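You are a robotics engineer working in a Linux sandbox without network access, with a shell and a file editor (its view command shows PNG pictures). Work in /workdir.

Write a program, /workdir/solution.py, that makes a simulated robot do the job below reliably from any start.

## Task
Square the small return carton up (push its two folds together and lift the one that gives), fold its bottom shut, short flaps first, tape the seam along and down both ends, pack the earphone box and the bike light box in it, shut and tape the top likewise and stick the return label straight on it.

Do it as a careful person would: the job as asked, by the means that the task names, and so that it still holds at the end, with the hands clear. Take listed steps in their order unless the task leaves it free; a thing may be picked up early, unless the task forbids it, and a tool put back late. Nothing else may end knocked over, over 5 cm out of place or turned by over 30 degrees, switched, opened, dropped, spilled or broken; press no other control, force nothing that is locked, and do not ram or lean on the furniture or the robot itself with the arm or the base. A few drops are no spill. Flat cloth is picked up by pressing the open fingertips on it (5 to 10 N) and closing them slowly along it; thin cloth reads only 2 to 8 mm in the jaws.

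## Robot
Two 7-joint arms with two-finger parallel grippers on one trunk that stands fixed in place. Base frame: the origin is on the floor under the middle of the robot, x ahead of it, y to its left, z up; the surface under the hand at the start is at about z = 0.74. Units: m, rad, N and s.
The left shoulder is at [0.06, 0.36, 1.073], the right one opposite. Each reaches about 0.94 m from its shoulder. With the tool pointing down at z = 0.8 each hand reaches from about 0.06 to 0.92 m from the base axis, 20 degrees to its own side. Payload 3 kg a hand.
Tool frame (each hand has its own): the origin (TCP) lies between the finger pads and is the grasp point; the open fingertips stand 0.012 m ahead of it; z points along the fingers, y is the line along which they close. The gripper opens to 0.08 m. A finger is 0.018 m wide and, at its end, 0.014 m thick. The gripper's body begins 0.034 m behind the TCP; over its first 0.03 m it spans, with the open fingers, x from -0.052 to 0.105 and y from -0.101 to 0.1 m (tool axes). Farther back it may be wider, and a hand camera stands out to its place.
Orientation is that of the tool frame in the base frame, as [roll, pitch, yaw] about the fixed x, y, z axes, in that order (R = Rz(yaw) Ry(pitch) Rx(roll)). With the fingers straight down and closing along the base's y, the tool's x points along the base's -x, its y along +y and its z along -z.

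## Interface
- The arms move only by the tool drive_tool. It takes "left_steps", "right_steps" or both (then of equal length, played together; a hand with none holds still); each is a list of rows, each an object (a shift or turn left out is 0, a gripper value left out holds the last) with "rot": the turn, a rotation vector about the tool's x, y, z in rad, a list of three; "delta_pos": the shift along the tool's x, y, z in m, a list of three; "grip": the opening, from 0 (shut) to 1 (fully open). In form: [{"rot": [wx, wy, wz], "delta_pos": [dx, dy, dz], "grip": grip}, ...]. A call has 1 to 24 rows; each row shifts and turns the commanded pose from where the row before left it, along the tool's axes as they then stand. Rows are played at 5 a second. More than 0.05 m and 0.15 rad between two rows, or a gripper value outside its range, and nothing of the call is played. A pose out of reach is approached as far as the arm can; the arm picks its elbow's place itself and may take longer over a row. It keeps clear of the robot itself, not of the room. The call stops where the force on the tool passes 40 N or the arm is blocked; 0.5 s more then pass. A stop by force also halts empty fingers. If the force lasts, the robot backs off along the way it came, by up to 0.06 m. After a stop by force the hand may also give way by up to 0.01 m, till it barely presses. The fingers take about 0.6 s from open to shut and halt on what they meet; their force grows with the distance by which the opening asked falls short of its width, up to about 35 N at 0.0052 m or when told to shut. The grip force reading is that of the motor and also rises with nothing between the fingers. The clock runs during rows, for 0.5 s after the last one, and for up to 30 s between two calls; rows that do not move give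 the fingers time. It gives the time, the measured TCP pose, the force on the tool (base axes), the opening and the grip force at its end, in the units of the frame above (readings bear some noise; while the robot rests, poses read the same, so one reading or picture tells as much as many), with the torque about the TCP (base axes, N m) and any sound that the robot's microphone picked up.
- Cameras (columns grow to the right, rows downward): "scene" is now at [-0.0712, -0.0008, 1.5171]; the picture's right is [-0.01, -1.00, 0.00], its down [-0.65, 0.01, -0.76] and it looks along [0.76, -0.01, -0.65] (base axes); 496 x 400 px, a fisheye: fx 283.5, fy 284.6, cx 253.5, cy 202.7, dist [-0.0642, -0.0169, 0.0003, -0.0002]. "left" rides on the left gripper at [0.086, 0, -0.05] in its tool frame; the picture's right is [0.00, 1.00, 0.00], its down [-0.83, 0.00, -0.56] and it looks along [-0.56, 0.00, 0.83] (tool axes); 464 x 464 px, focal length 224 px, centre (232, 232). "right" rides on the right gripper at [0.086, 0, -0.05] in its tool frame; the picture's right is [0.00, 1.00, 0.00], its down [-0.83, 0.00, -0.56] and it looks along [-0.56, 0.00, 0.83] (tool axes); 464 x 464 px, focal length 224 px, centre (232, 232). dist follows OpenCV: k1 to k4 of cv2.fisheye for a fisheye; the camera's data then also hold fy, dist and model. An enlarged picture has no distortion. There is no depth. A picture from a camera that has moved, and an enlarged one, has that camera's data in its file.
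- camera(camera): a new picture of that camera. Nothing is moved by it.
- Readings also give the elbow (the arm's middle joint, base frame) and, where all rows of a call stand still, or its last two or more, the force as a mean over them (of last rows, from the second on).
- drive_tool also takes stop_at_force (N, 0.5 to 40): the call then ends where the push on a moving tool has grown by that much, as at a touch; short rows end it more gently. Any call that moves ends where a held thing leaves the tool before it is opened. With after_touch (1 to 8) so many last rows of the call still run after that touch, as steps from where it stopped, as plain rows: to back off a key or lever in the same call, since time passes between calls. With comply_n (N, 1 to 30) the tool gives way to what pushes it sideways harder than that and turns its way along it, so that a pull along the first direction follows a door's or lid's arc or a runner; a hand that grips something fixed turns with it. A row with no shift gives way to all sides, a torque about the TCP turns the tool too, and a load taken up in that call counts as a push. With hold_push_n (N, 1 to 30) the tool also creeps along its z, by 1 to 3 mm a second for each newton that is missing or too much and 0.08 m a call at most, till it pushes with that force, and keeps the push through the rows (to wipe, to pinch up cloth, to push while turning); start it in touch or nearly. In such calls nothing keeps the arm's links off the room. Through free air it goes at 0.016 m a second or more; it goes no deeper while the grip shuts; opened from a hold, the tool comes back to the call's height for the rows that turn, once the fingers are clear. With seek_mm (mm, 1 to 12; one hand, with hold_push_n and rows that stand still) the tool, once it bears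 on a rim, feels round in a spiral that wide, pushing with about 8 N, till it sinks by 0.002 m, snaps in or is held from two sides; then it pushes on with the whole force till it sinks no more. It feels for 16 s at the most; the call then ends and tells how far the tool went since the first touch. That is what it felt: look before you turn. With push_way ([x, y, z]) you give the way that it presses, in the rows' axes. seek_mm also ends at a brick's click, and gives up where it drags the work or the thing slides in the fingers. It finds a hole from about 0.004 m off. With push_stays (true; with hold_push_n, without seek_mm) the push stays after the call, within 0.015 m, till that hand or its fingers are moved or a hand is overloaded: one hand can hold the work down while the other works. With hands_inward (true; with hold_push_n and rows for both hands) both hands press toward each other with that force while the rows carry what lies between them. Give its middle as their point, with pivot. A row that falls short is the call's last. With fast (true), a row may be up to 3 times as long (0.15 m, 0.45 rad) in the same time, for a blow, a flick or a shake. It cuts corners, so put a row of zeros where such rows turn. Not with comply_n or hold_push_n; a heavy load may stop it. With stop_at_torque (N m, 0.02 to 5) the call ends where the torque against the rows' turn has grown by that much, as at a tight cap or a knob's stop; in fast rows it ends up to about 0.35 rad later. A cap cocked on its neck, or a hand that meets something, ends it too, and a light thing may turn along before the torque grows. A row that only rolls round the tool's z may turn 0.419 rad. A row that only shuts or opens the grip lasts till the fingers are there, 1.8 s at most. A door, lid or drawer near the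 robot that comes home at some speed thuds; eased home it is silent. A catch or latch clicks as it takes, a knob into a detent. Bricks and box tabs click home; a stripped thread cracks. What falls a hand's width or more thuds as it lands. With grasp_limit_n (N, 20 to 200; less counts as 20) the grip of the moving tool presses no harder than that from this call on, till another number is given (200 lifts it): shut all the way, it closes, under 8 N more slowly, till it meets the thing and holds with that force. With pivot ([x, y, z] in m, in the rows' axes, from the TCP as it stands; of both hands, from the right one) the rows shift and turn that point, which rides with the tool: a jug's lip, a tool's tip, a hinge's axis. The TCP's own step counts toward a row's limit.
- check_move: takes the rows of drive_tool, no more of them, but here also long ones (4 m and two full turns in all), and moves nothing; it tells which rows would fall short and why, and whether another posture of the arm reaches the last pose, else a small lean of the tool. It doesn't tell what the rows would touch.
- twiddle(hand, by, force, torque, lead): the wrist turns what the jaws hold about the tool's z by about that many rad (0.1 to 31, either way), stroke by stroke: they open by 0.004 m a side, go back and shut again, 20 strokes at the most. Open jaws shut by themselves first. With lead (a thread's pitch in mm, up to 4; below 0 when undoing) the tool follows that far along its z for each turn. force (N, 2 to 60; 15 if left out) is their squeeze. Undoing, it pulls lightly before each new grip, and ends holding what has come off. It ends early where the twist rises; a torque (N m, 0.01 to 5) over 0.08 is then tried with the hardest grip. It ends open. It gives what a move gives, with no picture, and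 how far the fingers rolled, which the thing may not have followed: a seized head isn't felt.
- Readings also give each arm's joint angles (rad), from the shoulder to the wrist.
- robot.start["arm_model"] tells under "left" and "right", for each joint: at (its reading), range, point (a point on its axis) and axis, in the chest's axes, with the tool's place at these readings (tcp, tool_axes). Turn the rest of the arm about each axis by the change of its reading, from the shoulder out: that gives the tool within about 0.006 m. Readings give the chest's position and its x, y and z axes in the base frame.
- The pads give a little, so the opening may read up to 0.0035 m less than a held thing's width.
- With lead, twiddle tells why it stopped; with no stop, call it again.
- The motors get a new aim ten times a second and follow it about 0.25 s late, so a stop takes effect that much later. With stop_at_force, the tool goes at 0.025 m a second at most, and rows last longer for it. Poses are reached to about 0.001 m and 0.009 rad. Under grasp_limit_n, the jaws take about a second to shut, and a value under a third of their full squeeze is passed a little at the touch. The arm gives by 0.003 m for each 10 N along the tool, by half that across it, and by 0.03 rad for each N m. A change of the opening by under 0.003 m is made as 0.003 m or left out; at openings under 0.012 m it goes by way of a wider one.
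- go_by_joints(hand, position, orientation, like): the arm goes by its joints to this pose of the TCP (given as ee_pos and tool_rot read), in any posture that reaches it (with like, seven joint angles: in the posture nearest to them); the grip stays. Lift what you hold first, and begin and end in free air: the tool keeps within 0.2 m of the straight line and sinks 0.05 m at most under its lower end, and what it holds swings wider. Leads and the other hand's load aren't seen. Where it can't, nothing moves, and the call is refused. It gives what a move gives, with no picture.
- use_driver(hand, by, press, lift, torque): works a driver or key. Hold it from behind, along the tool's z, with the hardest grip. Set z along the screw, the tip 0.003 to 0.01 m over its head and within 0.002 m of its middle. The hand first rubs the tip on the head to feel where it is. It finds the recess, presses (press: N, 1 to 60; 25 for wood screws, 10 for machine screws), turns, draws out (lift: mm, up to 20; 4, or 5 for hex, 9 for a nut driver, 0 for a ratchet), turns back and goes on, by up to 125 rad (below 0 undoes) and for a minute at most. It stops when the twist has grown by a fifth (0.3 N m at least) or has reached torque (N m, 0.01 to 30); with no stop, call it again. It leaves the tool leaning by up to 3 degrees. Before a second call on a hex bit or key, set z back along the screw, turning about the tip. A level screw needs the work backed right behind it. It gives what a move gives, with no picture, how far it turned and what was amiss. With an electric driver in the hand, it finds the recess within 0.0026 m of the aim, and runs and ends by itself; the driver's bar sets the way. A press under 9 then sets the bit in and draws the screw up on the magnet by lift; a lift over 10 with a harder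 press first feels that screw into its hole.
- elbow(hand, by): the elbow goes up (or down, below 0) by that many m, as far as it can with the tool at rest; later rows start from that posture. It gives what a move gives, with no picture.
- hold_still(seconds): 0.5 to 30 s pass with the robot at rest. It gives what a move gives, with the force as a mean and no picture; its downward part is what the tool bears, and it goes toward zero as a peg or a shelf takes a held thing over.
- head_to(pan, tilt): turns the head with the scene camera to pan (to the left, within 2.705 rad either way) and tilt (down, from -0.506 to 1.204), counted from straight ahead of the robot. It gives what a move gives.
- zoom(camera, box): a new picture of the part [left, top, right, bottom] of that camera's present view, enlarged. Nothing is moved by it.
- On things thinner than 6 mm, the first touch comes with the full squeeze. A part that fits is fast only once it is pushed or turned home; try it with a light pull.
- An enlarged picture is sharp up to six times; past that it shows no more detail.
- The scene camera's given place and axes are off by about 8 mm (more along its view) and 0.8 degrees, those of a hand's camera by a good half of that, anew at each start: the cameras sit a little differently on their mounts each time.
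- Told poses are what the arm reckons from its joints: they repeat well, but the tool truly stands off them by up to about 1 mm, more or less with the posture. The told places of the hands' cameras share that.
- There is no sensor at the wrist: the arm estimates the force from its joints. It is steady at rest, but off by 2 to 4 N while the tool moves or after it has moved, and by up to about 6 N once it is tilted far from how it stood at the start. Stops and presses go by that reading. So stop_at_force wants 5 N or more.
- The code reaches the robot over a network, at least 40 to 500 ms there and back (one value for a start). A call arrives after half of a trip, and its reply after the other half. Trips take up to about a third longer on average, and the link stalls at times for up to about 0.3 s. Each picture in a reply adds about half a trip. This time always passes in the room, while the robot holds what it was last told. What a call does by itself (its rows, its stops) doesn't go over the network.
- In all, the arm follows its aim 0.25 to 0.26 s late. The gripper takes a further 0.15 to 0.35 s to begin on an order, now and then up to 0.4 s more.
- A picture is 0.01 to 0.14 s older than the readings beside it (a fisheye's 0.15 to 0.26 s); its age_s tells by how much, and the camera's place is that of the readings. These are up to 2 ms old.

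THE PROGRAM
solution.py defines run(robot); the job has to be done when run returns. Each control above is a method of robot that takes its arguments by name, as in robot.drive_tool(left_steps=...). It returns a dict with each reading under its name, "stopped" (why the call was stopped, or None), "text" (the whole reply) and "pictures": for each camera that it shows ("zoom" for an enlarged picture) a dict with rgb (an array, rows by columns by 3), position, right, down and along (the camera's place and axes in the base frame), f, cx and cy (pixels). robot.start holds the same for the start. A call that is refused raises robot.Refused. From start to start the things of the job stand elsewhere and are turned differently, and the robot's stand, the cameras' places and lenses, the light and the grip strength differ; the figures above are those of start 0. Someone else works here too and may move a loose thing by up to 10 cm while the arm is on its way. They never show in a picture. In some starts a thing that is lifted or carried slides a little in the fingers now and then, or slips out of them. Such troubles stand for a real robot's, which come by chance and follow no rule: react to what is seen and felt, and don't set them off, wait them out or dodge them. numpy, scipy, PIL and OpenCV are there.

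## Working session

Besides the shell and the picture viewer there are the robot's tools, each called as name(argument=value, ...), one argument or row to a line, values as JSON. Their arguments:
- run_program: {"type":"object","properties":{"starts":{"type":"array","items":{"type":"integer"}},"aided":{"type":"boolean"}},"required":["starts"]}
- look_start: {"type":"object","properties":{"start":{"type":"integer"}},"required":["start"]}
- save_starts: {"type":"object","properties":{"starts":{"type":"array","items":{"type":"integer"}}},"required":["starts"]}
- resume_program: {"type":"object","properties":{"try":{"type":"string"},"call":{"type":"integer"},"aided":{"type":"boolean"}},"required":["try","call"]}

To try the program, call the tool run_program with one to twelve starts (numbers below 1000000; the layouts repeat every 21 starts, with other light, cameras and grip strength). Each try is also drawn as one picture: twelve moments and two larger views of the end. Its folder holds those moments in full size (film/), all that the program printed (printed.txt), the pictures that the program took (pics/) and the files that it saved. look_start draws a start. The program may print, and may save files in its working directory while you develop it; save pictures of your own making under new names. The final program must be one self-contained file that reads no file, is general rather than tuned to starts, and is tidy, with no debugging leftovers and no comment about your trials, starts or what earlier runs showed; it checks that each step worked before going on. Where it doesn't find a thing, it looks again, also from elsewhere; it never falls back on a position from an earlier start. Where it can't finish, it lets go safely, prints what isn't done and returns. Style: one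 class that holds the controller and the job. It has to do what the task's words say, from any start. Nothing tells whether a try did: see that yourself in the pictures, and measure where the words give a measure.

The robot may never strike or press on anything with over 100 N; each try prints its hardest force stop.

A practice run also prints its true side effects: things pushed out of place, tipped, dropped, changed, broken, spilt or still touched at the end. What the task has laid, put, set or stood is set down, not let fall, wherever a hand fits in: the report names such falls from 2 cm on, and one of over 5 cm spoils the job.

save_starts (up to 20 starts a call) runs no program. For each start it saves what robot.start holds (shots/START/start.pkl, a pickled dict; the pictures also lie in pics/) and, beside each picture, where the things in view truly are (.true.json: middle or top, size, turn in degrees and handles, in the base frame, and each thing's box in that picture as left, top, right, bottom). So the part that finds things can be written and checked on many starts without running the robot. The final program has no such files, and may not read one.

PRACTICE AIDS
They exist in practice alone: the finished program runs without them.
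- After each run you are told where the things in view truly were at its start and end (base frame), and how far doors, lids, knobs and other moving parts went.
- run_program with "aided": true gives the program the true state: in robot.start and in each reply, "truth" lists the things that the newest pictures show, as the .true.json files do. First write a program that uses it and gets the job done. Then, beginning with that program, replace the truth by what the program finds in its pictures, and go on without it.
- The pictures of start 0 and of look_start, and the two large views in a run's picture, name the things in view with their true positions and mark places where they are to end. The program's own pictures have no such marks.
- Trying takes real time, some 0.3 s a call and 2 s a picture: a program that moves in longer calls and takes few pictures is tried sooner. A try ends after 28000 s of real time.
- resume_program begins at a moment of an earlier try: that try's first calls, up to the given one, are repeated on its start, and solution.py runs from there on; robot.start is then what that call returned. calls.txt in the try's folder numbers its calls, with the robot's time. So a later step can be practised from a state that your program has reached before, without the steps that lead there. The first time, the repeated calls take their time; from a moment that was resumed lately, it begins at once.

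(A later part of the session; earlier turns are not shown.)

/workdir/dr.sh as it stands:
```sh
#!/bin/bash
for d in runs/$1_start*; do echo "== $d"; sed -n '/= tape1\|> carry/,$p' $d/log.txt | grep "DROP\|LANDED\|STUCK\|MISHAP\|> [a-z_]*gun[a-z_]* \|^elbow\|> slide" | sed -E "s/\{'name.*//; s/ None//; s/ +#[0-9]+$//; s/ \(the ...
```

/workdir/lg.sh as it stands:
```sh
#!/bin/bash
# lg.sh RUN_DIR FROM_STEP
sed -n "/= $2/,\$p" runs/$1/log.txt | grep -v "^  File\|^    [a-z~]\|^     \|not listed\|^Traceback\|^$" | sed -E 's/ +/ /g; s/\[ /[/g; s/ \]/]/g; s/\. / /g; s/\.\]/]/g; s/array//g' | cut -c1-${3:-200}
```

run_program(
  starts=[1,3,4,13,9,16],
  aided=true,
)

```text
start 1: the program ran to its end; ended at 1964 s after 951 calls; force stops 3, the hardest at 111 N; side effects: none; picture: runs/076_start1/film.png
truly, at the start (base frame, m): small return carton middle [0.658, 0.227, 0.742], turned -62.0 degrees; earphone box middle [0.612, 0.441, 0.757], turned 65.0 degrees; small return carton inside top [0.621, 0.207, 0.818], turned -62.0 degrees; bike light box middle [0.643, 0.555, 0.76], turned -48.0 degrees; return label middle [0.635, -0.325, 0.815], turned -113.0 degrees; small return carton back bottom flap middle [0.653, 0.055, 0.751], turned to 0.0 degrees (shut 90.0, open 0.0); small return carton left bottom flap middle [0.569, 0.219, 0.748], turned to 0.0 degrees (shut 90.0, open 0.0); small return carton left wall middle [0.642, 0.258, 0.748], turned to 2.0 degrees (shut 90.0, open 0.0); small return carton front bottom flap middle [0.582, 0.187, 0.742], turned to 0.0 degrees (shut 90.0, open 0.0); small return carton back wall middle [0.729, 0.095, 0.751], turned to 178.0 degrees (shut 90.0, open 0.0); small return carton left top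 flap middle [0.714, 0.297, 0.748], turned to 0.0 degrees (shut 90.0, open 0.0); small return carton back top flap middle [0.805, 0.136, 0.751], turned to 0.0 degrees (shut 90.0, open 0.0); small return carton front top flap middle [0.734, 0.268, 0.742], turned to 0.0 degrees (shut 90.0, open 0.0)
truly, at the end (base frame, m): small return carton middle [0.681, 0.302, 0.864], turned 167.0 degrees; earphone box middle [0.76, 0.499, 0.757], turned 0.0 degrees; bike light box middle [0.643, 0.555, 0.76], turned -48.0 degrees; return label middle [0.635, -0.325, 0.815], turned -113.0 degrees; small return carton front bottom flap middle [0.675, 0.272, 0.935], turned to 52.4 degrees (shut 90.0, open 0.0); small return carton right bottom flap middle [0.592, 0.243, 0.91], turned to 87.5 degrees (shut 90.0, open 0.0); small return carton back bottom flap middle [0.652, 0.182, 0.935], turned to 52.3 degrees (shut 90.0, open 0.0); small return carton right wall middle [0.554, 0.252, 0.864], turned to 89.4 degrees (shut 90.0, open 0.0); small return carton left bottom flap middle [0.735, 0.21, 0.91], turned to 87.5 degrees (shut 90.0, open 0.0); small return carton back wall middle [0.645, 0.152, 0.864], turned to 90.6 degrees (shut 90.0, open 0.0); small return carton right top flap middle [0.554, 0.252, 0.782], turned to 0.0 degrees (shut 90.0, open 0.0); small return carton front top flap middle [0.681, 0.301, 0.778], turned to 1.0 degrees (shut 90.0, open 0.0); label feeder middle [0.665, -0.338, 0.777], turned -113.0 degrees
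truly, parts that move: small return carton back bottom flap turns from 90 (shut) to 0 (open) degrees: 0 at the start, -2.2 to 90.1 on the way, 52.3 at the end; small return carton left bottom flap turns from 90 (shut) to 0 (open) degrees: 0 at the start, -0.2 to 122.5 on the way, 87.5 at the end; small return carton left wall turns from 90 (shut) to 0 (open) degrees: 2 at the start, 2 to 135 on the way, 89.4 at the end; small return carton front bottom flap turns from 90 (shut) to 0 (open) degrees: 0 at the start, 0 to 90.1 on the way, 52.4 at the end; small return carton back wall turns from 90 (shut) to 0 (open) degrees: 178 at the start, 45 to 178 on the way, 90.6 at the end; small return carton left top flap turns from 90 (shut) to 0 (open) degrees: 0 at the start, 0 to 1.2 on the way, 1.2 at the end; small return carton back top flap turns from 90 (shut) to 0 (open) degrees: 0 at the start, -1.1 to 0.6 on the way, 0.2 at the end; small return carton front top flap turns from 90 (shut) to 0 (open) degrees: 0 at the start, 0 to 1.8 on the way, 1 at the end
Mishap: forced
Mishap: stopped in row 7 (right hand): the force on the tool passed its limit at 74 N (the readings are from after the stop); the commanded pose is now the measured one
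Mishap: stopped in row 8 (right hand): the force on the tool passed its limit at 111 N (the readings are from after the stop); the commanded pose is now the measured one
Mishap: stopped in row 8 (right hand): the force on the tool passed its limit at 99 N (the readings are from after the stop); the commanded pose is now the measured one
Mishap: the right hand cannot reach its aim
Mishap: the right hand cannot reach its aim
Mishap: the right hand cannot reach its aim
Mishap: the right hand cannot reach its aim
Mishap: the right hand cannot reach its aim
Mishap: the right hand cannot reach its aim
Mishap: the right hand cannot reach its aim
Mishap: the right hand cannot reach its aim
Mishap: the right hand cannot reach its aim
Mishap: the right hand cannot reach its aim
The tape gun is not back in its place.

start 3: the program crashed; ended at 332 s after 189 calls; force stops 4, the hardest at 105 N; side effects: none; picture: runs/076_start3/film.png
truly, at the start (base frame, m): earphone box middle [0.612, 0.407, 0.757], turned 27.0 degrees; small return carton inside top [0.653, 0.105, 0.818], turned -90.0 degrees; bike light box middle [0.892, 0.083, 0.76], turned -93.0 degrees; return label middle [0.738, -0.425, 0.815], turned -90.0 degrees; red tape gun middle [0.719, -0.262, 0.769], turned 0.0 degrees; small return carton back bottom flap middle [0.609, -0.045, 0.751], turned to 0.0 degrees (shut 90.0, open 0.0); small return carton back wall middle [0.695, -0.045, 0.751], turned to 178.0 degrees (shut 90.0, open 0.0); small return carton left bottom flap middle [0.613, 0.14, 0.748], turned to 0.0 degrees (shut 90.0, open 0.0); small return carton back top flap middle [0.781, -0.045, 0.751], turned to 0.0 degrees (shut 90.0, open 0.0); small return carton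 front bottom flap middle [0.609, 0.105, 0.742], turned to 0.0 degrees (shut 90.0, open 0.0); label feeder middle [0.771, -0.425, 0.777], turned -90.0 degrees; small return carton left wall middle [0.695, 0.14, 0.748], turned to 2.0 degrees (shut 90.0, open 0.0); small return carton left top flap middle [0.777, 0.14, 0.748], turned to 0.0 degrees (shut 90.0, open 0.0); small return carton front top flap middle [0.781, 0.105, 0.742], turned to 0.0 degrees (shut 90.0, open 0.0)
truly, at the end (base frame, m): small return carton middle [0.659, 0.16, 0.742], turned -92.0 degrees; earphone box middle [0.629, 0.445, 0.757], turned 0.0 degrees; small return carton inside top [0.617, 0.161, 0.818], turned -92.0 degrees; bike light box middle [0.759, 0.446, 0.76], turned 0.0 degrees; return label middle [0.738, -0.425, 0.815], turned -90.0 degrees; small return carton back bottom flap middle [0.569, 0.018, 0.785], turned to 0.1 degrees (shut 90.0, open 0.0); small return carton left bottom flap middle [0.578, 0.201, 0.765], turned to -0.1 degrees (shut 90.0, open 0.0); small return carton right bottom flap middle [0.571, -0.02, 0.761], turned to 0.0 degrees (shut 90.0, open 0.0); small return carton back wall middle [0.655, 0.015, 0.785], turned to 164.9 degrees (shut 90.0, open 0.0); small return carton left wall middle [0.661, 0.198, 0.765], turned to 15.1 degrees (shut 90.0, open 0.0); small return carton right wall middle [0.654, -0.023, 0.761], turned to 15.1 degrees (shut 90.0, open 0.0); small return carton front bottom flap middle [0.573, 0.163, 0.742], turned to 0.4 degrees (shut 90.0, open 0.0); small return carton back top flap middle [0.741, 0.013, 0.785], turned to 0.1 degrees (shut 90.0, open 0.0); small return carton left top flap middle [0.743, 0.196, 0.765],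 turned to -0.0 degrees (shut 90.0, open 0.0); small return carton front top flap middle [0.746, 0.157, 0.742], turned to 0.2 degrees (shut 90.0, open 0.0); red tape gun middle [0.719, -0.262, 0.769], turned 0.0 degrees
truly, parts that move: small return carton back bottom flap turns from 90 (shut) to 0 (open) degrees: 0 at the start, 0 to 0.1 on the way, 0.1 at the end; small return carton back wall turns from 90 (shut) to 0 (open) degrees: 178 at the start, 45 to 178 on the way, 164.9 at the end; small return carton left bottom flap turns from 90 (shut) to 0 (open) degrees: 0 at the start, -0.1 to 0 on the way, -0.1 at the end; small return carton back top flap turns from 90 (shut) to 0 (open) degrees: 0 at the start, 0 to 0.1 on the way, 0.1 at the end; small return carton front bottom flap turns from 90 (shut) to 0 (open) degrees: 0 at the start, 0 to 0.7 on the way, 0.4 at the end; small return carton left wall turns from 90 (shut) to 0 (open) degrees: 2 at the start, 2 to 135 on the way, 15.1 at the end; small return carton left top flap turns from 90 (shut) to 0 (open) degrees: 0 at the start, 0 to 0 on the way, -0 at the end; small return carton front top flap turns from 90 (shut) to 0 (open) degrees: 0 at the start, 0 to 0.2 on the way, 0.2 at the end
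Mishap: forced
Mishap: stopped in row 9 (right hand): the force on the tool passed its limit at 105 N (the readings are from after the stop); the commanded pose is now the measured one
Mishap: stopped in row 8 (right hand): the force on the tool passed its limit at 82 N (the readings are from after the stop); the commanded pose is now the measured one
Mishap: stopped in row 8 (right hand): the force on the tool passed its limit at 94 N (the readings are from after the stop); the commanded pose is now the measured one
Mishap: stopped in row 9 (right hand): the force on the tool passed its limit at 98 N (the readings are from after the stop); the commanded pose is now the measured one
Traceback (most recent call last):
  File "solution.py", line 1845, in run
    d = Short(robot); d.survey(); d.clear_work_area(); d.square_up(); d.stand_bottom_up(); d.fold_shut()
                                                       ~~~~~~~~~~~^^
  File "solution.py", line 881, in square_up
    raise Trouble('the carton does not stay square')
RuntimeError: the carton does not stay square

start 4: the program ran to its end; ended at 617 s after 346 calls; force stops 4, the hardest at 102 N; side effects: none; picture: runs/076_start4/film.png
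truly, at the start (base frame, m): small return carton middle [0.655, 0.216, 0.742], turned -69.0 degrees; earphone box middle [0.607, 0.414, 0.757], turned -32.0 degrees; small return carton inside top [0.615, 0.2, 0.818], turned -69.0 degrees; bike light box middle [0.798, 0.469, 0.76], turned -116.0 degrees; return label middle [0.718, -0.36, 0.815], turned -64.0 degrees; small return carton back bottom flap middle [0.629, 0.045, 0.751], turned to 0.0 degrees (shut 90.0, open 0.0); small return carton right bottom flap middle [0.646, 0.013, 0.744], turned to -0.0 degrees (shut 90.0, open 0.0); small return carton back wall middle [0.709, 0.076, 0.751], turned to 178.0 degrees (shut 90.0, open 0.0); red tape gun middle [0.738, -0.129, 0.769], turned -5.0 degrees; small return carton front bottom flap middle [0.574, 0.184, 0.742], turned to 0.0 degrees (shut 90.0, open 0.0); small return carton left bottom flap middle [0.565, 0.218, 0.748], turned to 0.0 degrees (shut 90.0, open 0.0); small return carton left wall middle [0.642, 0.248, 0.748], turned to 2.0 degrees (shut 90.0, open 0.0); small return carton back top flap middle [0.79, 0.108, 0.751], turned to 0.0 degrees (shut 90.0, open 0.0); label feeder middle [0.748, -0.346, 0.777], turned -64.0 degrees; small return carton left top flap middle [0.719, 0.278, 0.748], turned to 0.0 degrees (shut 90.0, open 0.0)
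truly, at the end (base frame, m): small return carton middle [0.679, 0.333, 0.864], turned 171.0 degrees; earphone box middle [0.63, 0.524, 0.757], turned 0.0 degrees; bike light box middle [0.76, 0.522, 0.76], turned -180.0 degrees; return label middle [0.718, -0.36, 0.815], turned -64.0 degrees; small return carton right bottom flap middle [0.595, 0.268, 0.91], turned to 87.1 degrees (shut 90.0, open 0.0); small return carton front bottom flap middle [0.675, 0.304, 0.937], turned to 50.0 degrees (shut 90.0, open 0.0); small return carton back bottom flap middle [0.66, 0.21, 0.937], turned to 49.6 degrees (shut 90.0, open 0.0); small return carton right wall middle [0.557, 0.274, 0.864], turned to 89.7 degrees (shut 90.0, open 0.0); small return carton left bottom flap middle [0.74, 0.246, 0.91], turned to 87.1 degrees (shut 90.0, open 0.0); small return carton back wall middle [0.655, 0.181, 0.864], turned to 90.3 degrees (shut 90.0, open 0.0); small return carton right top flap middle [0.557, 0.274, 0.782], turned to 0.0 degrees (shut 90.0, open 0.0); small return carton front top flap middle [0.679, 0.332, 0.778], turned to 1.2 degrees (shut 90.0, open 0.0); small return carton back top flap middle [0.655, 0.181, 0.778], turned to -0.7 degrees (shut 90.0, open 0.0)
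truly, parts that move: small return carton back bottom flap turns from 90 (shut) to 0 (open) degrees: 0 at the start, -5.3 to 87.2 on the way, 49.6 at the end; small return carton right bottom flap turns from 90 (shut) to 0 (open) degrees: -0 at the start, -0.3 to 116.3 on the way, 87.1 at the end; small return carton back wall turns from 90 (shut) to 0 (open) degrees: 178 at the start, 45 to 178 on the way, 90.3 at the end; small return carton front bottom flap turns from 90 (shut) to 0 (open) degrees: 0 at the start, -3.5 to 87.9 on the way, 50 at the end; small return carton left bottom flap turns from 90 (shut) to 0 (open) degrees: 0 at the start, 0 to 121.7 on the way, 87.1 at the end; small return carton left wall turns from 90 (shut) to 0 (open) degrees: 2 at the start, 2 to 135 on the way, 89.7 at the end; small return carton back top flap turns from 90 (shut) to 0 (open) degrees: 0 at the start, -0.7 to 0.6 on the way, -0.7 at the end; small return carton left top flap turns from 90 (shut) to 0 (open) degrees: 0 at the start, 0 to 0 on the way, -0 at the end
Mishap: forced
Mishap: stopped in row 7 (right hand): the force on the tool passed its limit at 78 N (the readings are from after the stop); the commanded pose is now the measured one
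Mishap: stopped in row 9 (right hand): the force on the tool passed its limit at 102 N (the readings are from after the stop); the commanded pose is now the measured one
Mishap: the tape gun is not to be seen
Mishap: stopped in row 14 (right hand): the force on the tool passed its limit at 46 N (the readings are from after the stop); the commanded pose is now the measured one
Mishap: stopped in row 16 (right hand): the force on the tool passed its limit at 46 N (the readings are from after the stop); the commanded pose is now the measured one
Mishap: the tape gun is not to be seen
The tape gun is not back in its place.

start 13: the program ran to its end; ended at 470 s after 253 calls; force stops 0; side effects: rt gun on the floor; picture: runs/076_start13/film.png
truly, at the start (base frame, m): earphone box middle [0.706, 0.36, 0.757], turned -84.0 degrees; small return carton inside top [0.644, 0.176, 0.818], turned -95.0 degrees; bike light box middle [0.847, 0.348, 0.76], turned 47.0 degrees; return label middle [0.693, -0.391, 0.815], turned -73.0 degrees; small return carton right wall middle [0.67, -0.013, 0.744], turned to 2.0 degrees (shut 90.0, open 0.0); small return carton right bottom flap middle [0.588, -0.005, 0.744], turned to -0.0 degrees (shut 90.0, open 0.0); small return carton back wall middle [0.673, 0.023, 0.751], turned to 178.0 degrees (shut 90.0, open 0.0); small return carton back bottom flap middle [0.587, 0.03, 0.751], turned to 0.0 degrees (shut 90.0, open 0.0); small return carton back top flap middle [0.759, 0.015, 0.751], turned to 0.0 degrees (shut 90.0, open 0.0); label feeder middle [0.725, -0.381, 0.777], turned -73.0 degrees; red tape gun middle [0.878, -0.22, 0.769], turned 1.0 degrees; small return carton left bottom flap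 middle [0.607, 0.214, 0.748], turned to 0.0 degrees (shut 90.0, open 0.0); small return carton front bottom flap middle [0.6, 0.179, 0.742], turned to 0.0 degrees (shut 90.0, open 0.0); small return carton left wall middle [0.689, 0.207, 0.748], turned to 2.0 degrees (shut 90.0, open 0.0); small return carton front top flap middle [0.772, 0.165, 0.742], turned to 0.0 degrees (shut 90.0, open 0.0)
truly, at the end (base frame, m): small return carton middle [0.695, 0.203, 0.864], turned 162.0 degrees; earphone box middle [0.63, 0.454, 0.757], turned 1.0 degrees; small return carton inside top [0.671, 0.13, 0.906], turned 162.0 degrees; bike light box middle [0.76, 0.445, 0.76], turned 0.0 degrees; return label middle [0.693, -0.391, 0.815], turned -73.0 degrees; small return carton right bottom flap middle [0.601, 0.152, 0.91], turned to 86.9 degrees (shut 90.0, open 0.0); small return carton front bottom flap middle [0.686, 0.176, 0.937], turned to 49.2 degrees (shut 90.0, open 0.0); small return carton right wall middle [0.565, 0.164, 0.864], turned to 89.9 degrees (shut 90.0, open 0.0); small return carton back bottom flap middle [0.657, 0.084, 0.937], turned to 49.2 degrees (shut 90.0, open 0.0); small return carton left bottom flap middle [0.742, 0.108, 0.91], turned to 86.9 degrees (shut 90.0, open 0.0); small return carton right top flap middle [0.565, 0.164, 0.782], turned to 0.0 degrees (shut 90.0, open 0.0); small return carton back wall middle [0.648, 0.057, 0.864], turned to 90.1 degrees (shut 90.0, open 0.0)
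truly, parts that move: small return carton right wall turns from 90 (shut) to 0 (open) degrees: 2 at the start, 2 to 135 on the way, 89.9 at the end; small return carton right bottom flap turns from 90 (shut) to 0 (open) degrees: -0 at the start, -0 to 113 on the way, 86.9 at the end; small return carton back wall turns from 90 (shut) to 0 (open) degrees: 178 at the start, 45 to 178 on the way, 90.1 at the end; small return carton back bottom flap turns from 90 (shut) to 0 (open) degrees: 0 at the start, -2.2 to 86.9 on the way, 49.2 at the end; small return carton back top flap turns from 90 (shut) to 0 (open) degrees: 0 at the start, -0.1 to 0.7 on the way, 0.2 at the end; small return carton left bottom flap turns from 90 (shut) to 0 (open) degrees: 0 at the start, 0 to 122.9 on the way, 86.9 at the end; small return carton front bottom flap turns from 90 (shut) to 0 (open) degrees: 0 at the start, 0 to 87 on the way, 49.2 at the end; small return carton left wall turns from 90 (shut) to 0 (open) degrees: 2 at the start, 2 to 135 on the way, 89.9 at the end
Mishap: forced
Mishap: the tape gun is not to be seen
Mishap: the tape gun is not to be seen
Mishap: the tape gun is not to be seen
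The tape gun is not back in its place.

start 9: the program ran to its end; ended at 1715 s after 891 calls; force stops 3, the hardest at 181 N; side effects: none; picture: runs/076_start9/film.png
truly, at the start (base frame, m): small return carton middle [0.695, 0.055, 0.742], turned -90.0 degrees; earphone box middle [0.585, 0.317, 0.757], turned 111.0 degrees; small return carton inside top [0.653, 0.055, 0.818], turned -90.0 degrees; bike light box middle [0.826, 0.333, 0.76], turned -40.0 degrees; return label middle [0.738, -0.475, 0.815], turned -90.0 degrees; small return carton back bottom flap middle [0.609, -0.095, 0.751], turned to 0.0 degrees (shut 90.0, open 0.0); red tape gun middle [0.719, -0.312, 0.769], turned 0.0 degrees; small return carton back wall middle [0.695, -0.095, 0.751], turned to 178.0 degrees (shut 90.0, open 0.0); small return carton left bottom flap middle [0.613, 0.09, 0.748], turned to 0.0 degrees (shut 90.0, open 0.0); small return carton left wall middle [0.695, 0.09, 0.748], turned to 2.0 degrees (shut 90.0, open 0.0); small return carton back top flap middle [0.781, -0.095, 0.751], turned to 0.0 degrees (shut 90.0, open 0.0); small return carton front bottom flap middle [0.609, 0.055, 0.742], turned to 0.0 degrees (shut 90.0, open 0.0); small return carton left top flap middle [0.777, 0.09, 0.748], turned to 0.0 degrees (shut 90.0, open 0.0); label feeder middle [0.771, -0.475, 0.777], turned -90.0 degrees; small return carton front top flap middle [0.781, 0.055, 0.742], turned to 0.0 degrees (shut 90.0, open 0.0)
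truly, at the end (base frame, m): small return carton middle [0.725, 0.294, 0.864], turned 162.0 degrees; earphone box middle [0.63, 0.445, 0.757], turned -180.0 degrees; bike light box middle [0.76, 0.445, 0.76], turned 0.0 degrees; return label middle [0.738, -0.475, 0.815], turned -90.0 degrees; small return carton front bottom flap middle [0.715, 0.266, 0.936], turned to 51.5 degrees (shut 90.0, open 0.0); small return carton right bottom flap middle [0.631, 0.244, 0.91], turned to 87.1 degrees (shut 90.0, open 0.0); small return carton back bottom flap middle [0.686, 0.177, 0.936], turned to 51.5 degrees (shut 90.0, open 0.0); small return carton right wall middle [0.594, 0.256, 0.864], turned to 89.9 degrees (shut 90.0, open 0.0); small return carton left bottom flap middle [0.771, 0.198, 0.91], turned to 87.1 degrees (shut 90.0, open 0.0); small return carton back wall middle [0.677, 0.148, 0.864], turned to 90.1 degrees (shut 90.0, open 0.0); small return carton right top flap middle [0.595, 0.256, 0.782], turned to 0.0 degrees (shut 90.0, open 0.0); small return carton front top flap middle [0.724, 0.294, 0.778], turned to 0.9 degrees (shut 90.0, open 0.0)
truly, parts that move: small return carton back bottom flap turns from 90 (shut) to 0 (open) degrees: 0 at the start, -5.2 to 89.9 on the way, 51.5 at the end; small return carton back wall turns from 90 (shut) to 0 (open) degrees: 178 at the start, 45 to 178 on the way, 90.1 at the end; small return carton left bottom flap turns from 90 (shut) to 0 (open) degrees: 0 at the start, 0 to 120.7 on the way, 87.1 at the end; small return carton left wall turns from 90 (shut) to 0 (open) degrees: 2 at the start, 2 to 135 on the way, 89.9 at the end; small return carton back top flap turns from 90 (shut) to 0 (open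) degrees: 0 at the start, -0.5 to 0.6 on the way, 0.5 at the end; small return carton front bottom flap turns from 90 (shut) to 0 (open) degrees: 0 at the start, -3.7 to 90 on the way, 51.5 at the end; small return carton left top flap turns from 90 (shut) to 0 (open) degrees: 0 at the start, 0 to 0 on the way, -0 at the end; small return carton front top flap turns from 90 (shut) to 0 (open) degrees: 0 at the start, 0 to 2.8 on the way, 0.9 at the end
Mishap: forced
Mishap: stopped in row 7 (right hand): the force on the tool passed its limit at 181 N (the readings are from after the stop); the commanded pose is now the measured one
Mishap: stopped in row 9 (right hand): the force on the tool passed its limit at 109 N (the readings are from after the stop); the commanded pose is now the measured one
Mishap: stopped in row 8 (right hand): the force on the tool passed its limit at 95 N (the readings are from after the stop); the commanded pose is now the measured one
Mishap: stopped in row 4 (right hand): the held thing left the tool; the commanded pose is now the measured one
Mishap: stopped in row 8 (right hand): the held thing left the tool; the commanded pose is now the measured one
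Mishap: the right hand cannot reach its aim
Mishap: the right hand cannot reach its aim
Mishap: the right hand cannot reach its aim
Mishap: the right hand cannot reach its aim
Mishap: the right hand cannot reach its aim
Mishap: the right hand cannot reach its aim
Mishap: the right hand cannot reach its aim
Mishap: the right hand cannot reach its aim
Mishap: the right hand cannot reach its aim
The tape gun is not back in its place.

start 16: the program crashed; ended at 373 s after 187 calls; force stops 7, the hardest at 108 N; side effects: none; picture: runs/076_start16/film.png
truly, at the start (base frame, m): small return carton middle [0.658, 0.023, 0.742], turned -71.0 degrees; earphone box middle [0.874, 0.115, 0.757], turned 29.0 degrees; small return carton inside top [0.618, 0.01, 0.818], turned -71.0 degrees; bike light box middle [0.725, 0.267, 0.76], turned 105.0 degrees; return label middle [0.627, -0.506, 0.815], turned -86.0 degrees; small return carton back bottom flap middle [0.624, -0.146, 0.751], turned to 0.0 degrees (shut 90.0, open 0.0); red tape gun middle [0.752, -0.32, 0.769], turned -4.0 degrees; small return carton back wall middle [0.706, -0.119, 0.751], turned to 178.0 degrees (shut 90.0, open 0.0); label feeder middle [0.66, -0.503, 0.777], turned -86.0 degrees; small return carton front bottom flap middle [0.576, -0.005, 0.742], turned to 0.0 degrees (shut 90.0, open 0.0); small return carton back top flap middle [0.788, -0.091, 0.751], turned to 0.0 degrees (shut 90.0, open 0.0); small return carton left bottom flap middle [0.568, 0.03, 0.748], turned to 0.0 degrees (shut 90.0, open 0.0); small return carton left top flap middle [0.724, 0.083, 0.748], turned to 0.0 degrees (shut 90.0, open 0.0); small return carton left wall middle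 [0.646, 0.057, 0.748], turned to 2.0 degrees (shut 90.0, open 0.0)
truly, at the end (base frame, m): small return carton middle [0.662, 0.152, 0.742], turned -92.0 degrees; earphone box middle [0.759, 0.446, 0.757], turned -1.0 degrees; small return carton inside top [0.62, 0.154, 0.818], turned -92.0 degrees; bike light box middle [0.628, 0.46, 0.76], turned -177.0 degrees; return label middle [0.627, -0.506, 0.815], turned -86.0 degrees; small return carton back bottom flap middle [0.57, 0.012, 0.789], turned to 0.1 degrees (shut 90.0, open 0.0); small return carton left bottom flap middle [0.581, 0.194, 0.767], turned to -0.0 degrees (shut 90.0, open 0.0); small return carton right bottom flap middle [0.573, -0.027, 0.763], turned to 0.0 degrees (shut 90.0, open 0.0); small return carton back wall middle [0.657, 0.009, 0.789], turned to 163.3 degrees (shut 90.0, open 0.0); small return carton left wall middle [0.664, 0.191, 0.767], turned to 16.7 degrees (shut 90.0, open 0.0); small return carton front bottom flap middle [0.576, 0.156, 0.742], turned to 0.4 degrees (shut 90.0, open 0.0); small return carton right wall middle [0.655, -0.03, 0.763], turned to 16.7 degrees (shut 90.0, open 0.0); small return carton back top flap middle [0.743, 0.006, 0.789], turned to 0.1 degrees (shut 90.0, open 0.0); small return carton left top flap middle [0.746, 0.188, 0.767], turned to 0.0 degrees (shut 90.0, open 0.0); small return carton right top flap middle [0.738, -0.033, 0.763], turned to -0.0 degrees (shut 90.0, open 0.0); small return carton front top flap middle [0.749, 0.149, 0.742], turned to 0.3 degrees (shut 90.0, open 0.0)
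truly, parts that move: small return carton back bottom flap turns from 90 (shut) to 0 (open) degrees: 0 at the start, 0 to 0.1 on the way, 0.1 at the end; small return carton back wall turns from 90 (shut) to 0 (open) degrees: 178 at the start, 45 to 178 on the way, 163.3 at the end; small return carton front bottom flap turns from 90 (shut) to 0 (open) degrees: 0 at the start, 0 to 1 on the way, 0.4 at the end; small return carton back top flap turns from 90 (shut) to 0 (open) degrees: 0 at the start, 0 to 0.1 on the way, 0.1 at the end; small return carton left bottom flap turns from 90 (shut) to 0 (open) degrees: 0 at the start, 0 to 0 on the way, -0 at the end; small return carton left top flap turns from 90 (shut) to 0 (open) degrees: 0 at the start, 0 to 0 on the way, 0 at the end; small return carton left wall turns from 90 (shut) to 0 (open) degrees: 2 at the start, 2 to 135 on the way, 16.7 at the end; small return carton front top flap turns from 90 (shut) to 0 (open) degrees: 0 at the start, 0 to 0.3 on the way, 0.3 at the end
Mishap: forced
Mishap: stopped in row 8 (right hand): the force on the tool passed its limit at 108 N (the readings are from after the stop); the commanded pose is now the measured one
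Mishap: stopped in row 8 (right hand): the force on the tool passed its limit at 77 N (the readings are from after the stop); the commanded pose is now the measured one
Mishap: stopped in row 8 (right hand): the force on the tool passed its limit at 99 N (the readings are from after the stop); the commanded pose is now the measured one
Mishap: stopped in row 8 (right hand): the force on the tool passed its limit at 85 N (the readings are from after the stop); the commanded pose is now the measured one
Mishap: stopped in row 9 (right hand): the force on the tool passed its limit at 93 N (the readings are from after the stop); the commanded pose is now the measured one
Mishap: stopped in row 9 (right hand): the force on the tool passed its limit at 83 N (the readings are from after the stop); the commanded pose is now the measured one
Mishap: stopped in row 9 (right hand): the force on the tool passed its limit at 75 N (the readings are from after the stop); the commanded pose is now the measured one
Traceback (most recent call last):
  File "solution.py", line 1845, in run
    d = Short(robot); d.survey(); d.clear_work_area(); d.square_up(); d.stand_bottom_up(); d.fold_shut()
                                                       ~~~~~~~~~~~^^
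  File "solution.py", line 881, in square_up
    raise Trouble('the carton does not stay square')
RuntimeError: the carton does not stay square
```

```bash
cd /workdir && ./lg.sh 076_start9 square 170 | head -48; echo; ./lg.sh 076_start16 square 170 | head -36
```

```text
(no output)
```

```bash
cd /workdir && ./dr.sh 076 | cut -c1-900
```

```text
== runs/076_start1

DROP 5 True;LANDED 243 1 on its back 0.818 0.104 50;slide_carton;drag_gun;turn_gun_over;drag_gun;slide_carton;
DROP 2 True;LANDED 347 1 on its back 0.655 0.05 -2;turn_gun_over;drag_gun;slide_carton;
DROP 0 True;LANDED 428 1 flat 0.695 -0.061 -14;slide_carton;drag_gun;slide_carton;
DROP 1 True;LANDED 498 1 on its rim 0.729 0.174 -106;slide_carton;topple_gun;drag_gun;drag_gun;slide_carton;
DROP 3 True;LANDED 625 1 on its back 0.801 0.136 41;slide_carton;drag_gun;turn_gun_over;drag_gun;slide_carton;
DROP 4 True;LANDED 740 1 on its rim 0.856 0.219 -120;slide_carton;topple_gun;drag_gun;!! MISHAP the right hand cannot reach its aim [drag_gun, go, move];drag_gun;!! MISHAP the right hand cannot reach its aim [drag_gun, go, move];drag_gun;!! MISHAP the right hand cannot reach its aim [drag_gun, go, move];drag_gun;!! MISHAP the right hand cannot reach its aim [drag_gun, go, move];drag_gun;!! MISHAP the right hand cannot reach its aim [drag_gun, go, move];drag_gun;!! MISHAP the right hand cannot reach its aim [drag_gun, go, move];drag_gun;!! MISHAP the right hand cannot reach its aim [drag_gun, go, move];drag_gun;!! MISHAP the right hand cannot reach its aim [drag_gun, go, move];drag_gun;!! MISHAP the right hand cannot reach its aim [drag_gun, go, move];drag_gun;!! MISHAP the right hand cannot reach its aim [drag_gun, go, move];STUCK;
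== runs/076_start13

DROP 2 True;!! MISHAP the tape gun is not to be seen [search];LANDED 203 0 flat 0.878 -0.003 2;!! MISHAP the tape gun is not to be seen [search];slide_carton;!! MISHAP the tape gun is not to be seen [search];STUCK;
== runs/076_start16

== runs/076_start3

== runs/076_start4

DROP 1 True;!! MISHAP the tape gun is not to be seen [search];LANDED 250 0 flat 0.738 -0.001 -5 ;slide_carton;topple_gun;!! MISHAP stopped in row 14 (right hand): the force on the tool passed its limit at 46 N [topple_gun, go, move];topple_gun;!! MISHAP stopped in row 16 (right hand): the force on the tool passed its limit at 46 N [topple_gun, go, move];topple_gun;!! MISHAP the tape gun is not to be seen [search];STUCK;
== runs/076_start9
!! MISHAP stopped in row 4 (right hand): the held thing left the tool [carry, go, move];
DROP 2 False;LANDED 248 1 flat 0.7 0.067 -55;slide_carton;drag_gun;straighten_gun;slide_carton;
DROP 1 True;LANDED 330 1 on its back 0.815 0.163 76;slide_carton;drag_gun;turn_gun_over;straighten_gun;slide_carton;
DROP 5 True;LANDED 429 1 on its back 0.807 0.142 51;slide_carton;drag_gun;turn_gun_over;!! MISHAP stopped in row 8 (right hand): the held thing left the tool [turn_gun_over, go, move];turn_gun_over;straighten_gun;slide_carton;
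DROP 3 True;LANDED 552 1 on its rim 0.658 0.233 -97;topple_gun;drag_gun;straighten_gun;slide_carton;
DROP 4 True;LANDED 657 1 on its rim 0.831 0.338 -97;slide_carton;topple_gun;drag_gun;drag_gun;!! MISHAP the right hand cannot reach its aim [drag_gun, go, move];drag_gun;!! MISHAP the right hand cannot reach its aim [drag_gun, go, move];drag_gun;!! MISHAP the right hand cannot reach its aim [drag_gun, go, move];drag_gun;!! MISHAP the right hand cannot reach its aim [drag_gun, go, move];drag_gun;!! MISHAP the right hand cannot reach its aim [drag_gun, go, move];drag_gun;!! MISHAP the right hand cannot reach its aim [drag_gun, go, move];drag_gun;!! MISHAP the right hand cannot reach its aim [drag_gun, go, move];drag_gun;!! MISHAP the right hand cannot reach its aim [drag_gun, go, move];drag_gun;!! MISHAP the right hand cannot reach its aim [drag_gun, go, move];STUCK;
```

```bash
cd /workdir && f(){ sed -n "/slide_flat/,\$p" runs/$1/log.txt | grep -v "^   !! [0-9]" | sed -E 's/ +/ /g; s/\[ /[/g; s/ \]/]/g; s/\. / /g; s/\.\]/]/g; s/array//g; s/\(the readings.*one//' | cut -c1-170 | head -$2; }; f 076_start9 36; echo; f 076_start16 34
```

```text
 > slide_flat #60
 > park ('left', 'right') #64
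 > view_carton (130,) #66
[99 #69] match 0.93 0.0 ('flat', (0, 0, 0, 0)):
[99 #69] found carton: (0.656 0.035 -0.0) | | back wall [0.654, -0.04, 0.751] -0.6
 > push_folds_together #69
[107 #72] squeezed: l e[0.9 8.1 0.1] F[0 20 3] w54.9 r e[1.4 -9 -0.4] F[1 -16 0] w54.7
[118 #76] pinned: l e[0.1 -0.3 0.2] F[-1 1 1] w54.9 r e[1.2 1.6 6.7] F[-2 -3 11] w54.7
[128 #79] overbent: r e[1.6 0.3 3.6] F[0 -3 6] w54.7
 !! MISHAP forced ['push_folds_together', 'report']
 > park ('left', 'right') #82
 > view_carton (130,) #83
[140 #86] match 0.96 -7.1 ('lying', (0, 0, 0, 0)):
 > view_carton (105,) #86
[143 #89] match 0.91 -6.5 ('lying', (0, 0, 0, 0)):
[143 #89] found carton: (0.654 0.107 0.2) | lw=82.6 | back wall [0.653, 0.096, 0.894] -0.0
 > slide_flat #89
 !! MISHAP stopped in row 7 (right hand): the force on the tool passed its limit at 181 N  ['slide_flat', 'both', 'move']
 > park ('left', 'right') #96
 > view_carton (130,) #97
[161 #100] match 0.93 -8.3 ('lying', (0, 0, 0, 0)):
[161 #100] found carton: (0.657 0.105 0.9) | lw=80.7 | back wall [0.656, 0.091, 0.894] 0.6
 > slide_flat #100
 !! MISHAP stopped in row 9 (right hand): the force on the tool passed its limit at 109 N  ['slide_flat', 'both', 'move']
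 > park ('left', 'right') #107
 > view_carton (130,) #108
[180 #111] match 0.97 -12.6 ('lying', (0, 0, 0, 0)):
[180 #111] found carton: (0.662 0.111 0.7) | lw=76.4 | back wall [0.661, 0.091, 0.891] 0.6
 > slide_flat #111
 !! MISHAP stopped in row 8 (right hand): the force on the tool passed its limit at 95 N  ['slide_flat', 'both', 'move']
 > park ('left', 'right') #118
 > view_carton (130,) #119
[198 #122] match 0.91 -14.5 ('lying', (0, 0, 0, 0)):
[198 #122] found carton: (0.663 0.111 0.6) | lw=74.6 | back wall [0.662, 0.089, 0.89] -0.0
 > slide_flat #122
 > park ('left', 'right') #126

 > slide_flat #72
 > park ('left', 'right') #76
 > view_carton (130,) #78
[146 #81] match 0.85 0.0 ('flat', (0, 0, 0, 0)):
[146 #81] found carton: (0.657 0.032 -0.9) | | back wall [0.654, -0.042, 0.751] -1.1
 > push_folds_together #81
[156 #84] squeezed: l e[0.3 8.2 -0.1] F[-0 17 -0] w55.4 r e[1 -8.5 -1] F[-1 -18 1] w55.0
[168 #88] pinned: l e[-0.2 -0.8 0.6] F[-0 1 -2] w55.7 r e[0.4 0.5 6.9] F[-2 -1 16] w55.0
[179 #91] overbent: r e[0.6 -0.5 4] F[0 -1 8] w55.0
 !! MISHAP forced ['push_folds_together', 'report']
 > park ('left', 'right') #94
 > view_carton (130,) #95
[192 #98] match 0.94 -5.9 ('lying', (0, 0, 0, 0)):
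 > view_carton (105,) #98
[196 #101] match 0.91 -5.3 ('lying', (0, 0, 0, 0)):
[196 #101] found carton: (0.657 0.114 0.5) | lw=84.1 | back wall [0.656, 0.105, 0.895] -0.0
 > slide_flat #101
 !! MISHAP stopped in row 8 (right hand): the force on the tool passed its limit at 108 N  ['slide_flat', 'both', 'move']
 > park ('left', 'right') #108
 > view_carton (130,) #109
[218 #112] match 0.99 -6.4 ('lying', (0, 0, 0, 0)):
[218 #112] found carton: (0.666 0.119 0.4) | lw=83.1 | back wall [0.665, 0.108, 0.894] -0.0
 > slide_flat #112
 !! MISHAP stopped in row 8 (right hand): the force on the tool passed its limit at 77 N  ['slide_flat', 'both', 'move']
 > park ('left', 'right') #119
 > view_carton (130,) #120
[240 #123] match 0.97 -8.3 ('lying', (0, 0, 0, 0)):
[240 #123] found carton: (0.666 0.117 0.2) | lw=81 | back wall [0.665, 0.104, 0.894] -0.0
 > slide_flat #123
 !! MISHAP stopped in row 8 (right hand): the force on the tool passed its limit at 99 N  ['slide_flat', 'both', 'move']
 > park ('left', 'right') #130
 > view_carton (130,) #131
[262 #134] match 0.97 -10.1 ('lying', (0, 0, 0, 0)):
[262 #134] found carton: (0.667 0.117 0.2) | lw=79.3 | back wall [0.666, 0.102, 0.893] -0.0
```

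```bash
cd /workdir && g(){ sed -n "/$2/,\$p" runs/$1/log.txt | grep -v "park\|view_carton\|match " | sed -E 's/ +/ /g; s/\[ /[/g; s/ \]/]/g; s/\. / /g; s/\.\]/]/g; s/array//g; s/\(the readings.*one//' | cut -c1-230 | head -$3; }; g 076_start1 "DROP 4" 22; echo; g 076_start9 "DROP 4" 26; echo;  g 076_start4 "DROP 1" 50 | grep -v False; grep -n "see tape gun" runs/076_start1/log.txt | head -1
```

```text
DROP 4 True
 !! 720 heard: thud
[1507 #731] found carton: (0.627 0.069 -13.1) | bb=52.3 fb=52.4 lb=87.5 lw=89.4 rb=87.5 | d[-1.3 -1.5] -0.8
 > search ('tape gun',) #731
[1512 #735] see tape gun 0.14 0.15 False: (0.799 -0.152 -8.0)
[1515 #737] see tape gun 0.07 0.13 False: (0.799 -0.152 -8.0)
[1518 #739] see tape gun 0.25 0.15 rim: (0.856 0.067 -120.0)
 LANDED 740 1 on its rim 0.856 0.219 -120 None
 > search ('tape gun',) #740
[1524 #742] see tape gun 0.14 0.13 False: (0.856 0.067 -120.0)
[1528 #744] see tape gun 0.07 0.17 False: (0.856 0.067 -120.0)
[1531 #746] see tape gun 0.25 0.18 rim: (0.856 0.066 -120.3)
 > slide_carton #747
[1541 #750] between the hands: l e[-0.1 2.4 -0.1] F[2 5 1] w80.0 r e[0.6 -2.7 -0.3] F[-1 -6 1] w80.0
[1559 #759] found carton: (0.665 0.228 -12.6) | bb=52.3 fb=52.4 lb=87.5 lw=89.4 rb=87.5 | d[-1.7 -1.5] -0.8
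 > search ('tape gun',) #759
[1564 #763] see tape gun 0.14 0.15 False: (0.856 0.066 -120.3)
[1567 #765] see tape gun 0.07 0.15 False: (0.856 0.066 -120.3)
[1570 #767] see tape gun 0.24 0.16 rim: (0.855 0.067 -120.9)
 > topple_gun #768
[1598 #777] found carton: (0.665 0.228 -12.6) | bb=52.3 fb=52.4 lb=87.5 lw=89.4 rb=87.5 | d[-1.8 -1.4] -0.8
 > search ('tape gun',) #777

DROP 4 True
 !! 639 heard: thud
[1231 #650] found carton: (0.627 0.006 -19.4) | bb=51.5 fb=51.6 lb=87.1 lw=89.9 rb=87.1 | d[-0.6 -1.7] -0.5
 > search ('tape gun',) #650
[1235 #654] see tape gun 0.01 0.00 False: (0.717 -0.284 1.5)
[1238 #656] see tape gun 0.21 0.17 rim: (0.831 0.054 -97.4)
 LANDED 657 1 on its rim 0.831 0.338 -97 None
 > search ('tape gun',) #657
[1242 #659] see tape gun 0.01 0.03 False: (0.831 0.054 -97.4)
[1246 #661] see tape gun 0.21 0.16 rim: (0.831 0.053 -97.4)
 > slide_carton #662
[1255 #665] between the hands: l e[-0.5 3.1 0.6] F[-1 10 1] w79.6 r e[0.1 -2.7 -0.7] F[1 -6 0] w79.9
[1274 #673] found carton: (0.702 0.222 -17.7) | bb=51.5 fb=51.5 lb=87.1 lw=89.9 rb=87.1 | d[-0.7 -1.7] -0.3
 > search ('tape gun',) #673
[1281 #677] see tape gun 0.30 0.18 rim: (0.830 0.053 -98.7)
 > topple_gun #677
[1303 #686] found carton: (0.702 0.222 -17.5) | bb=51.5 fb=51.5 lb=87.1 lw=89.9 rb=87.1 | d[-0.7 -1.5] -0.5
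 > search ('tape gun',) #686
[1309 #690] see tape gun 0.34 0.17 back: (0.956 0.044 80.4)
 > drag_gun #690
 !! 693 right hand out of reach, approached as far as the arm can: row 6 (row 6: the arm is stretched; short by 0.016 m and 0.0 rad)
 !! 694 right hand out of reach, approached as far as the arm can: row 2 (row 2: the arm is stretched; short by 0.005 m and 0.0 rad)
[1321 #694] gun pressed: l e[0.1 0.5 -0.6] F[-2 2 1] w79.6 r e[0 0 0] F[-0 1 1] w54.5
[1330 #696] gun drawn: l e[0.2 0.3 -0.5] F[-3 3 2] w79.6 r e[-0.3 -0 -0.1] F[-0 2 0] w54.5
[1342 #702] found carton: (0.701 0.222 -17.6) | bb=51.5 fb=51.5 lb=87.1 lw=89.9 rb=87.1 | d[-0.4 -1.5] -0.5
 > search ('tape gun',) #702

DROP 1 True
 !! 216 heard: thud
[421 #227] found carton: (0.624 0.095 -9.7) | bb=50.1 fb=50.5 lb=88.7 lw=87.5 rb=88.7 | d[-0.6 -0.3] -0.1
 > search ('tape gun',) #227
 !! MISHAP the tape gun is not to be seen ['search']
 LANDED 250 0 flat 0.738 -0.001 -5 {'name': 'red tape gun', 'centre': [0.814, 0.143, 0.789], 'size': [0.307, 0.125, 0.058], 'yaw': -99.0, 'tilt': 90, 'foot_top_z': [0.676, 0.903], 'handles': [[0.829, 0.235, 0.772]], 'call': 248}
 > search ('tape gun',) #250
[464 #258] see tape gun 0.02 0.00 rim: (0.959 0.106 23.9)
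 > slide_carton #259
[473 #262] between the hands: l e[0.1 2.8 0.4] F[-1 5 -1] w79.8 r e[0.1 -2.6 -0.5] F[3 -8 0] w80.1
[489 #271] found carton: (0.647 0.230 -10.4) | bb=49.9 fb=50.4 lb=88.7 lw=87.5 rb=88.7 | d[-0.1 -0.2] -0.6
 > search ('tape gun',) #271
[494 #275] see tape gun 0.14 0.13 rim: (0.791 0.154 -98.5)
 > topple_gun #275
 !! 277 stopped in row 14 (right hand): the force on the tool passed its limit at 46 N 
 !! MISHAP stopped in row 14 (right hand): the force on the tool passed its limit at 46 N  ['topple_gun', 'go', 'move']
[517 #287] found carton: (0.658 0.246 -9.6) | bb=49.8 fb=50.1 lb=87.6 lw=89.1 rb=87.6 | d[-0.7 -0.1] -0.8
 > search ('tape gun',) #287
[523 #291] see tape gun 0.14 0.13 rim: (0.792 0.154 -100.1)
 > topple_gun #291
 !! 293 stopped in row 16 (right hand): the force on the tool passed its limit at 46 N 
 !! MISHAP stopped in row 16 (right hand): the force on the tool passed its limit at 46 N  ['topple_gun', 'go', 'move']
[546 #303] found carton: (0.668 0.257 -8.1) | bb=49.7 fb=50 lb=87.1 lw=89.7 rb=87.1 | d[-1 -0.3] -1.1
 > search ('tape gun',) #303
[560 #313] see tape gun 0.02 0.02 rim: (0.843 0.130 -152.2)
 > topple_gun #314
[585 #324] found carton: (0.668 0.257 -8.4) | bb=49.6 fb=50 lb=87.1 lw=89.7 rb=87.1 | d[-1.1 -0.1] -0.2
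 > search ('tape gun',) #324
8:[18 #16] see tape gun 0.60 0.91 flat: (0.798 -0.152 -9.7)
```

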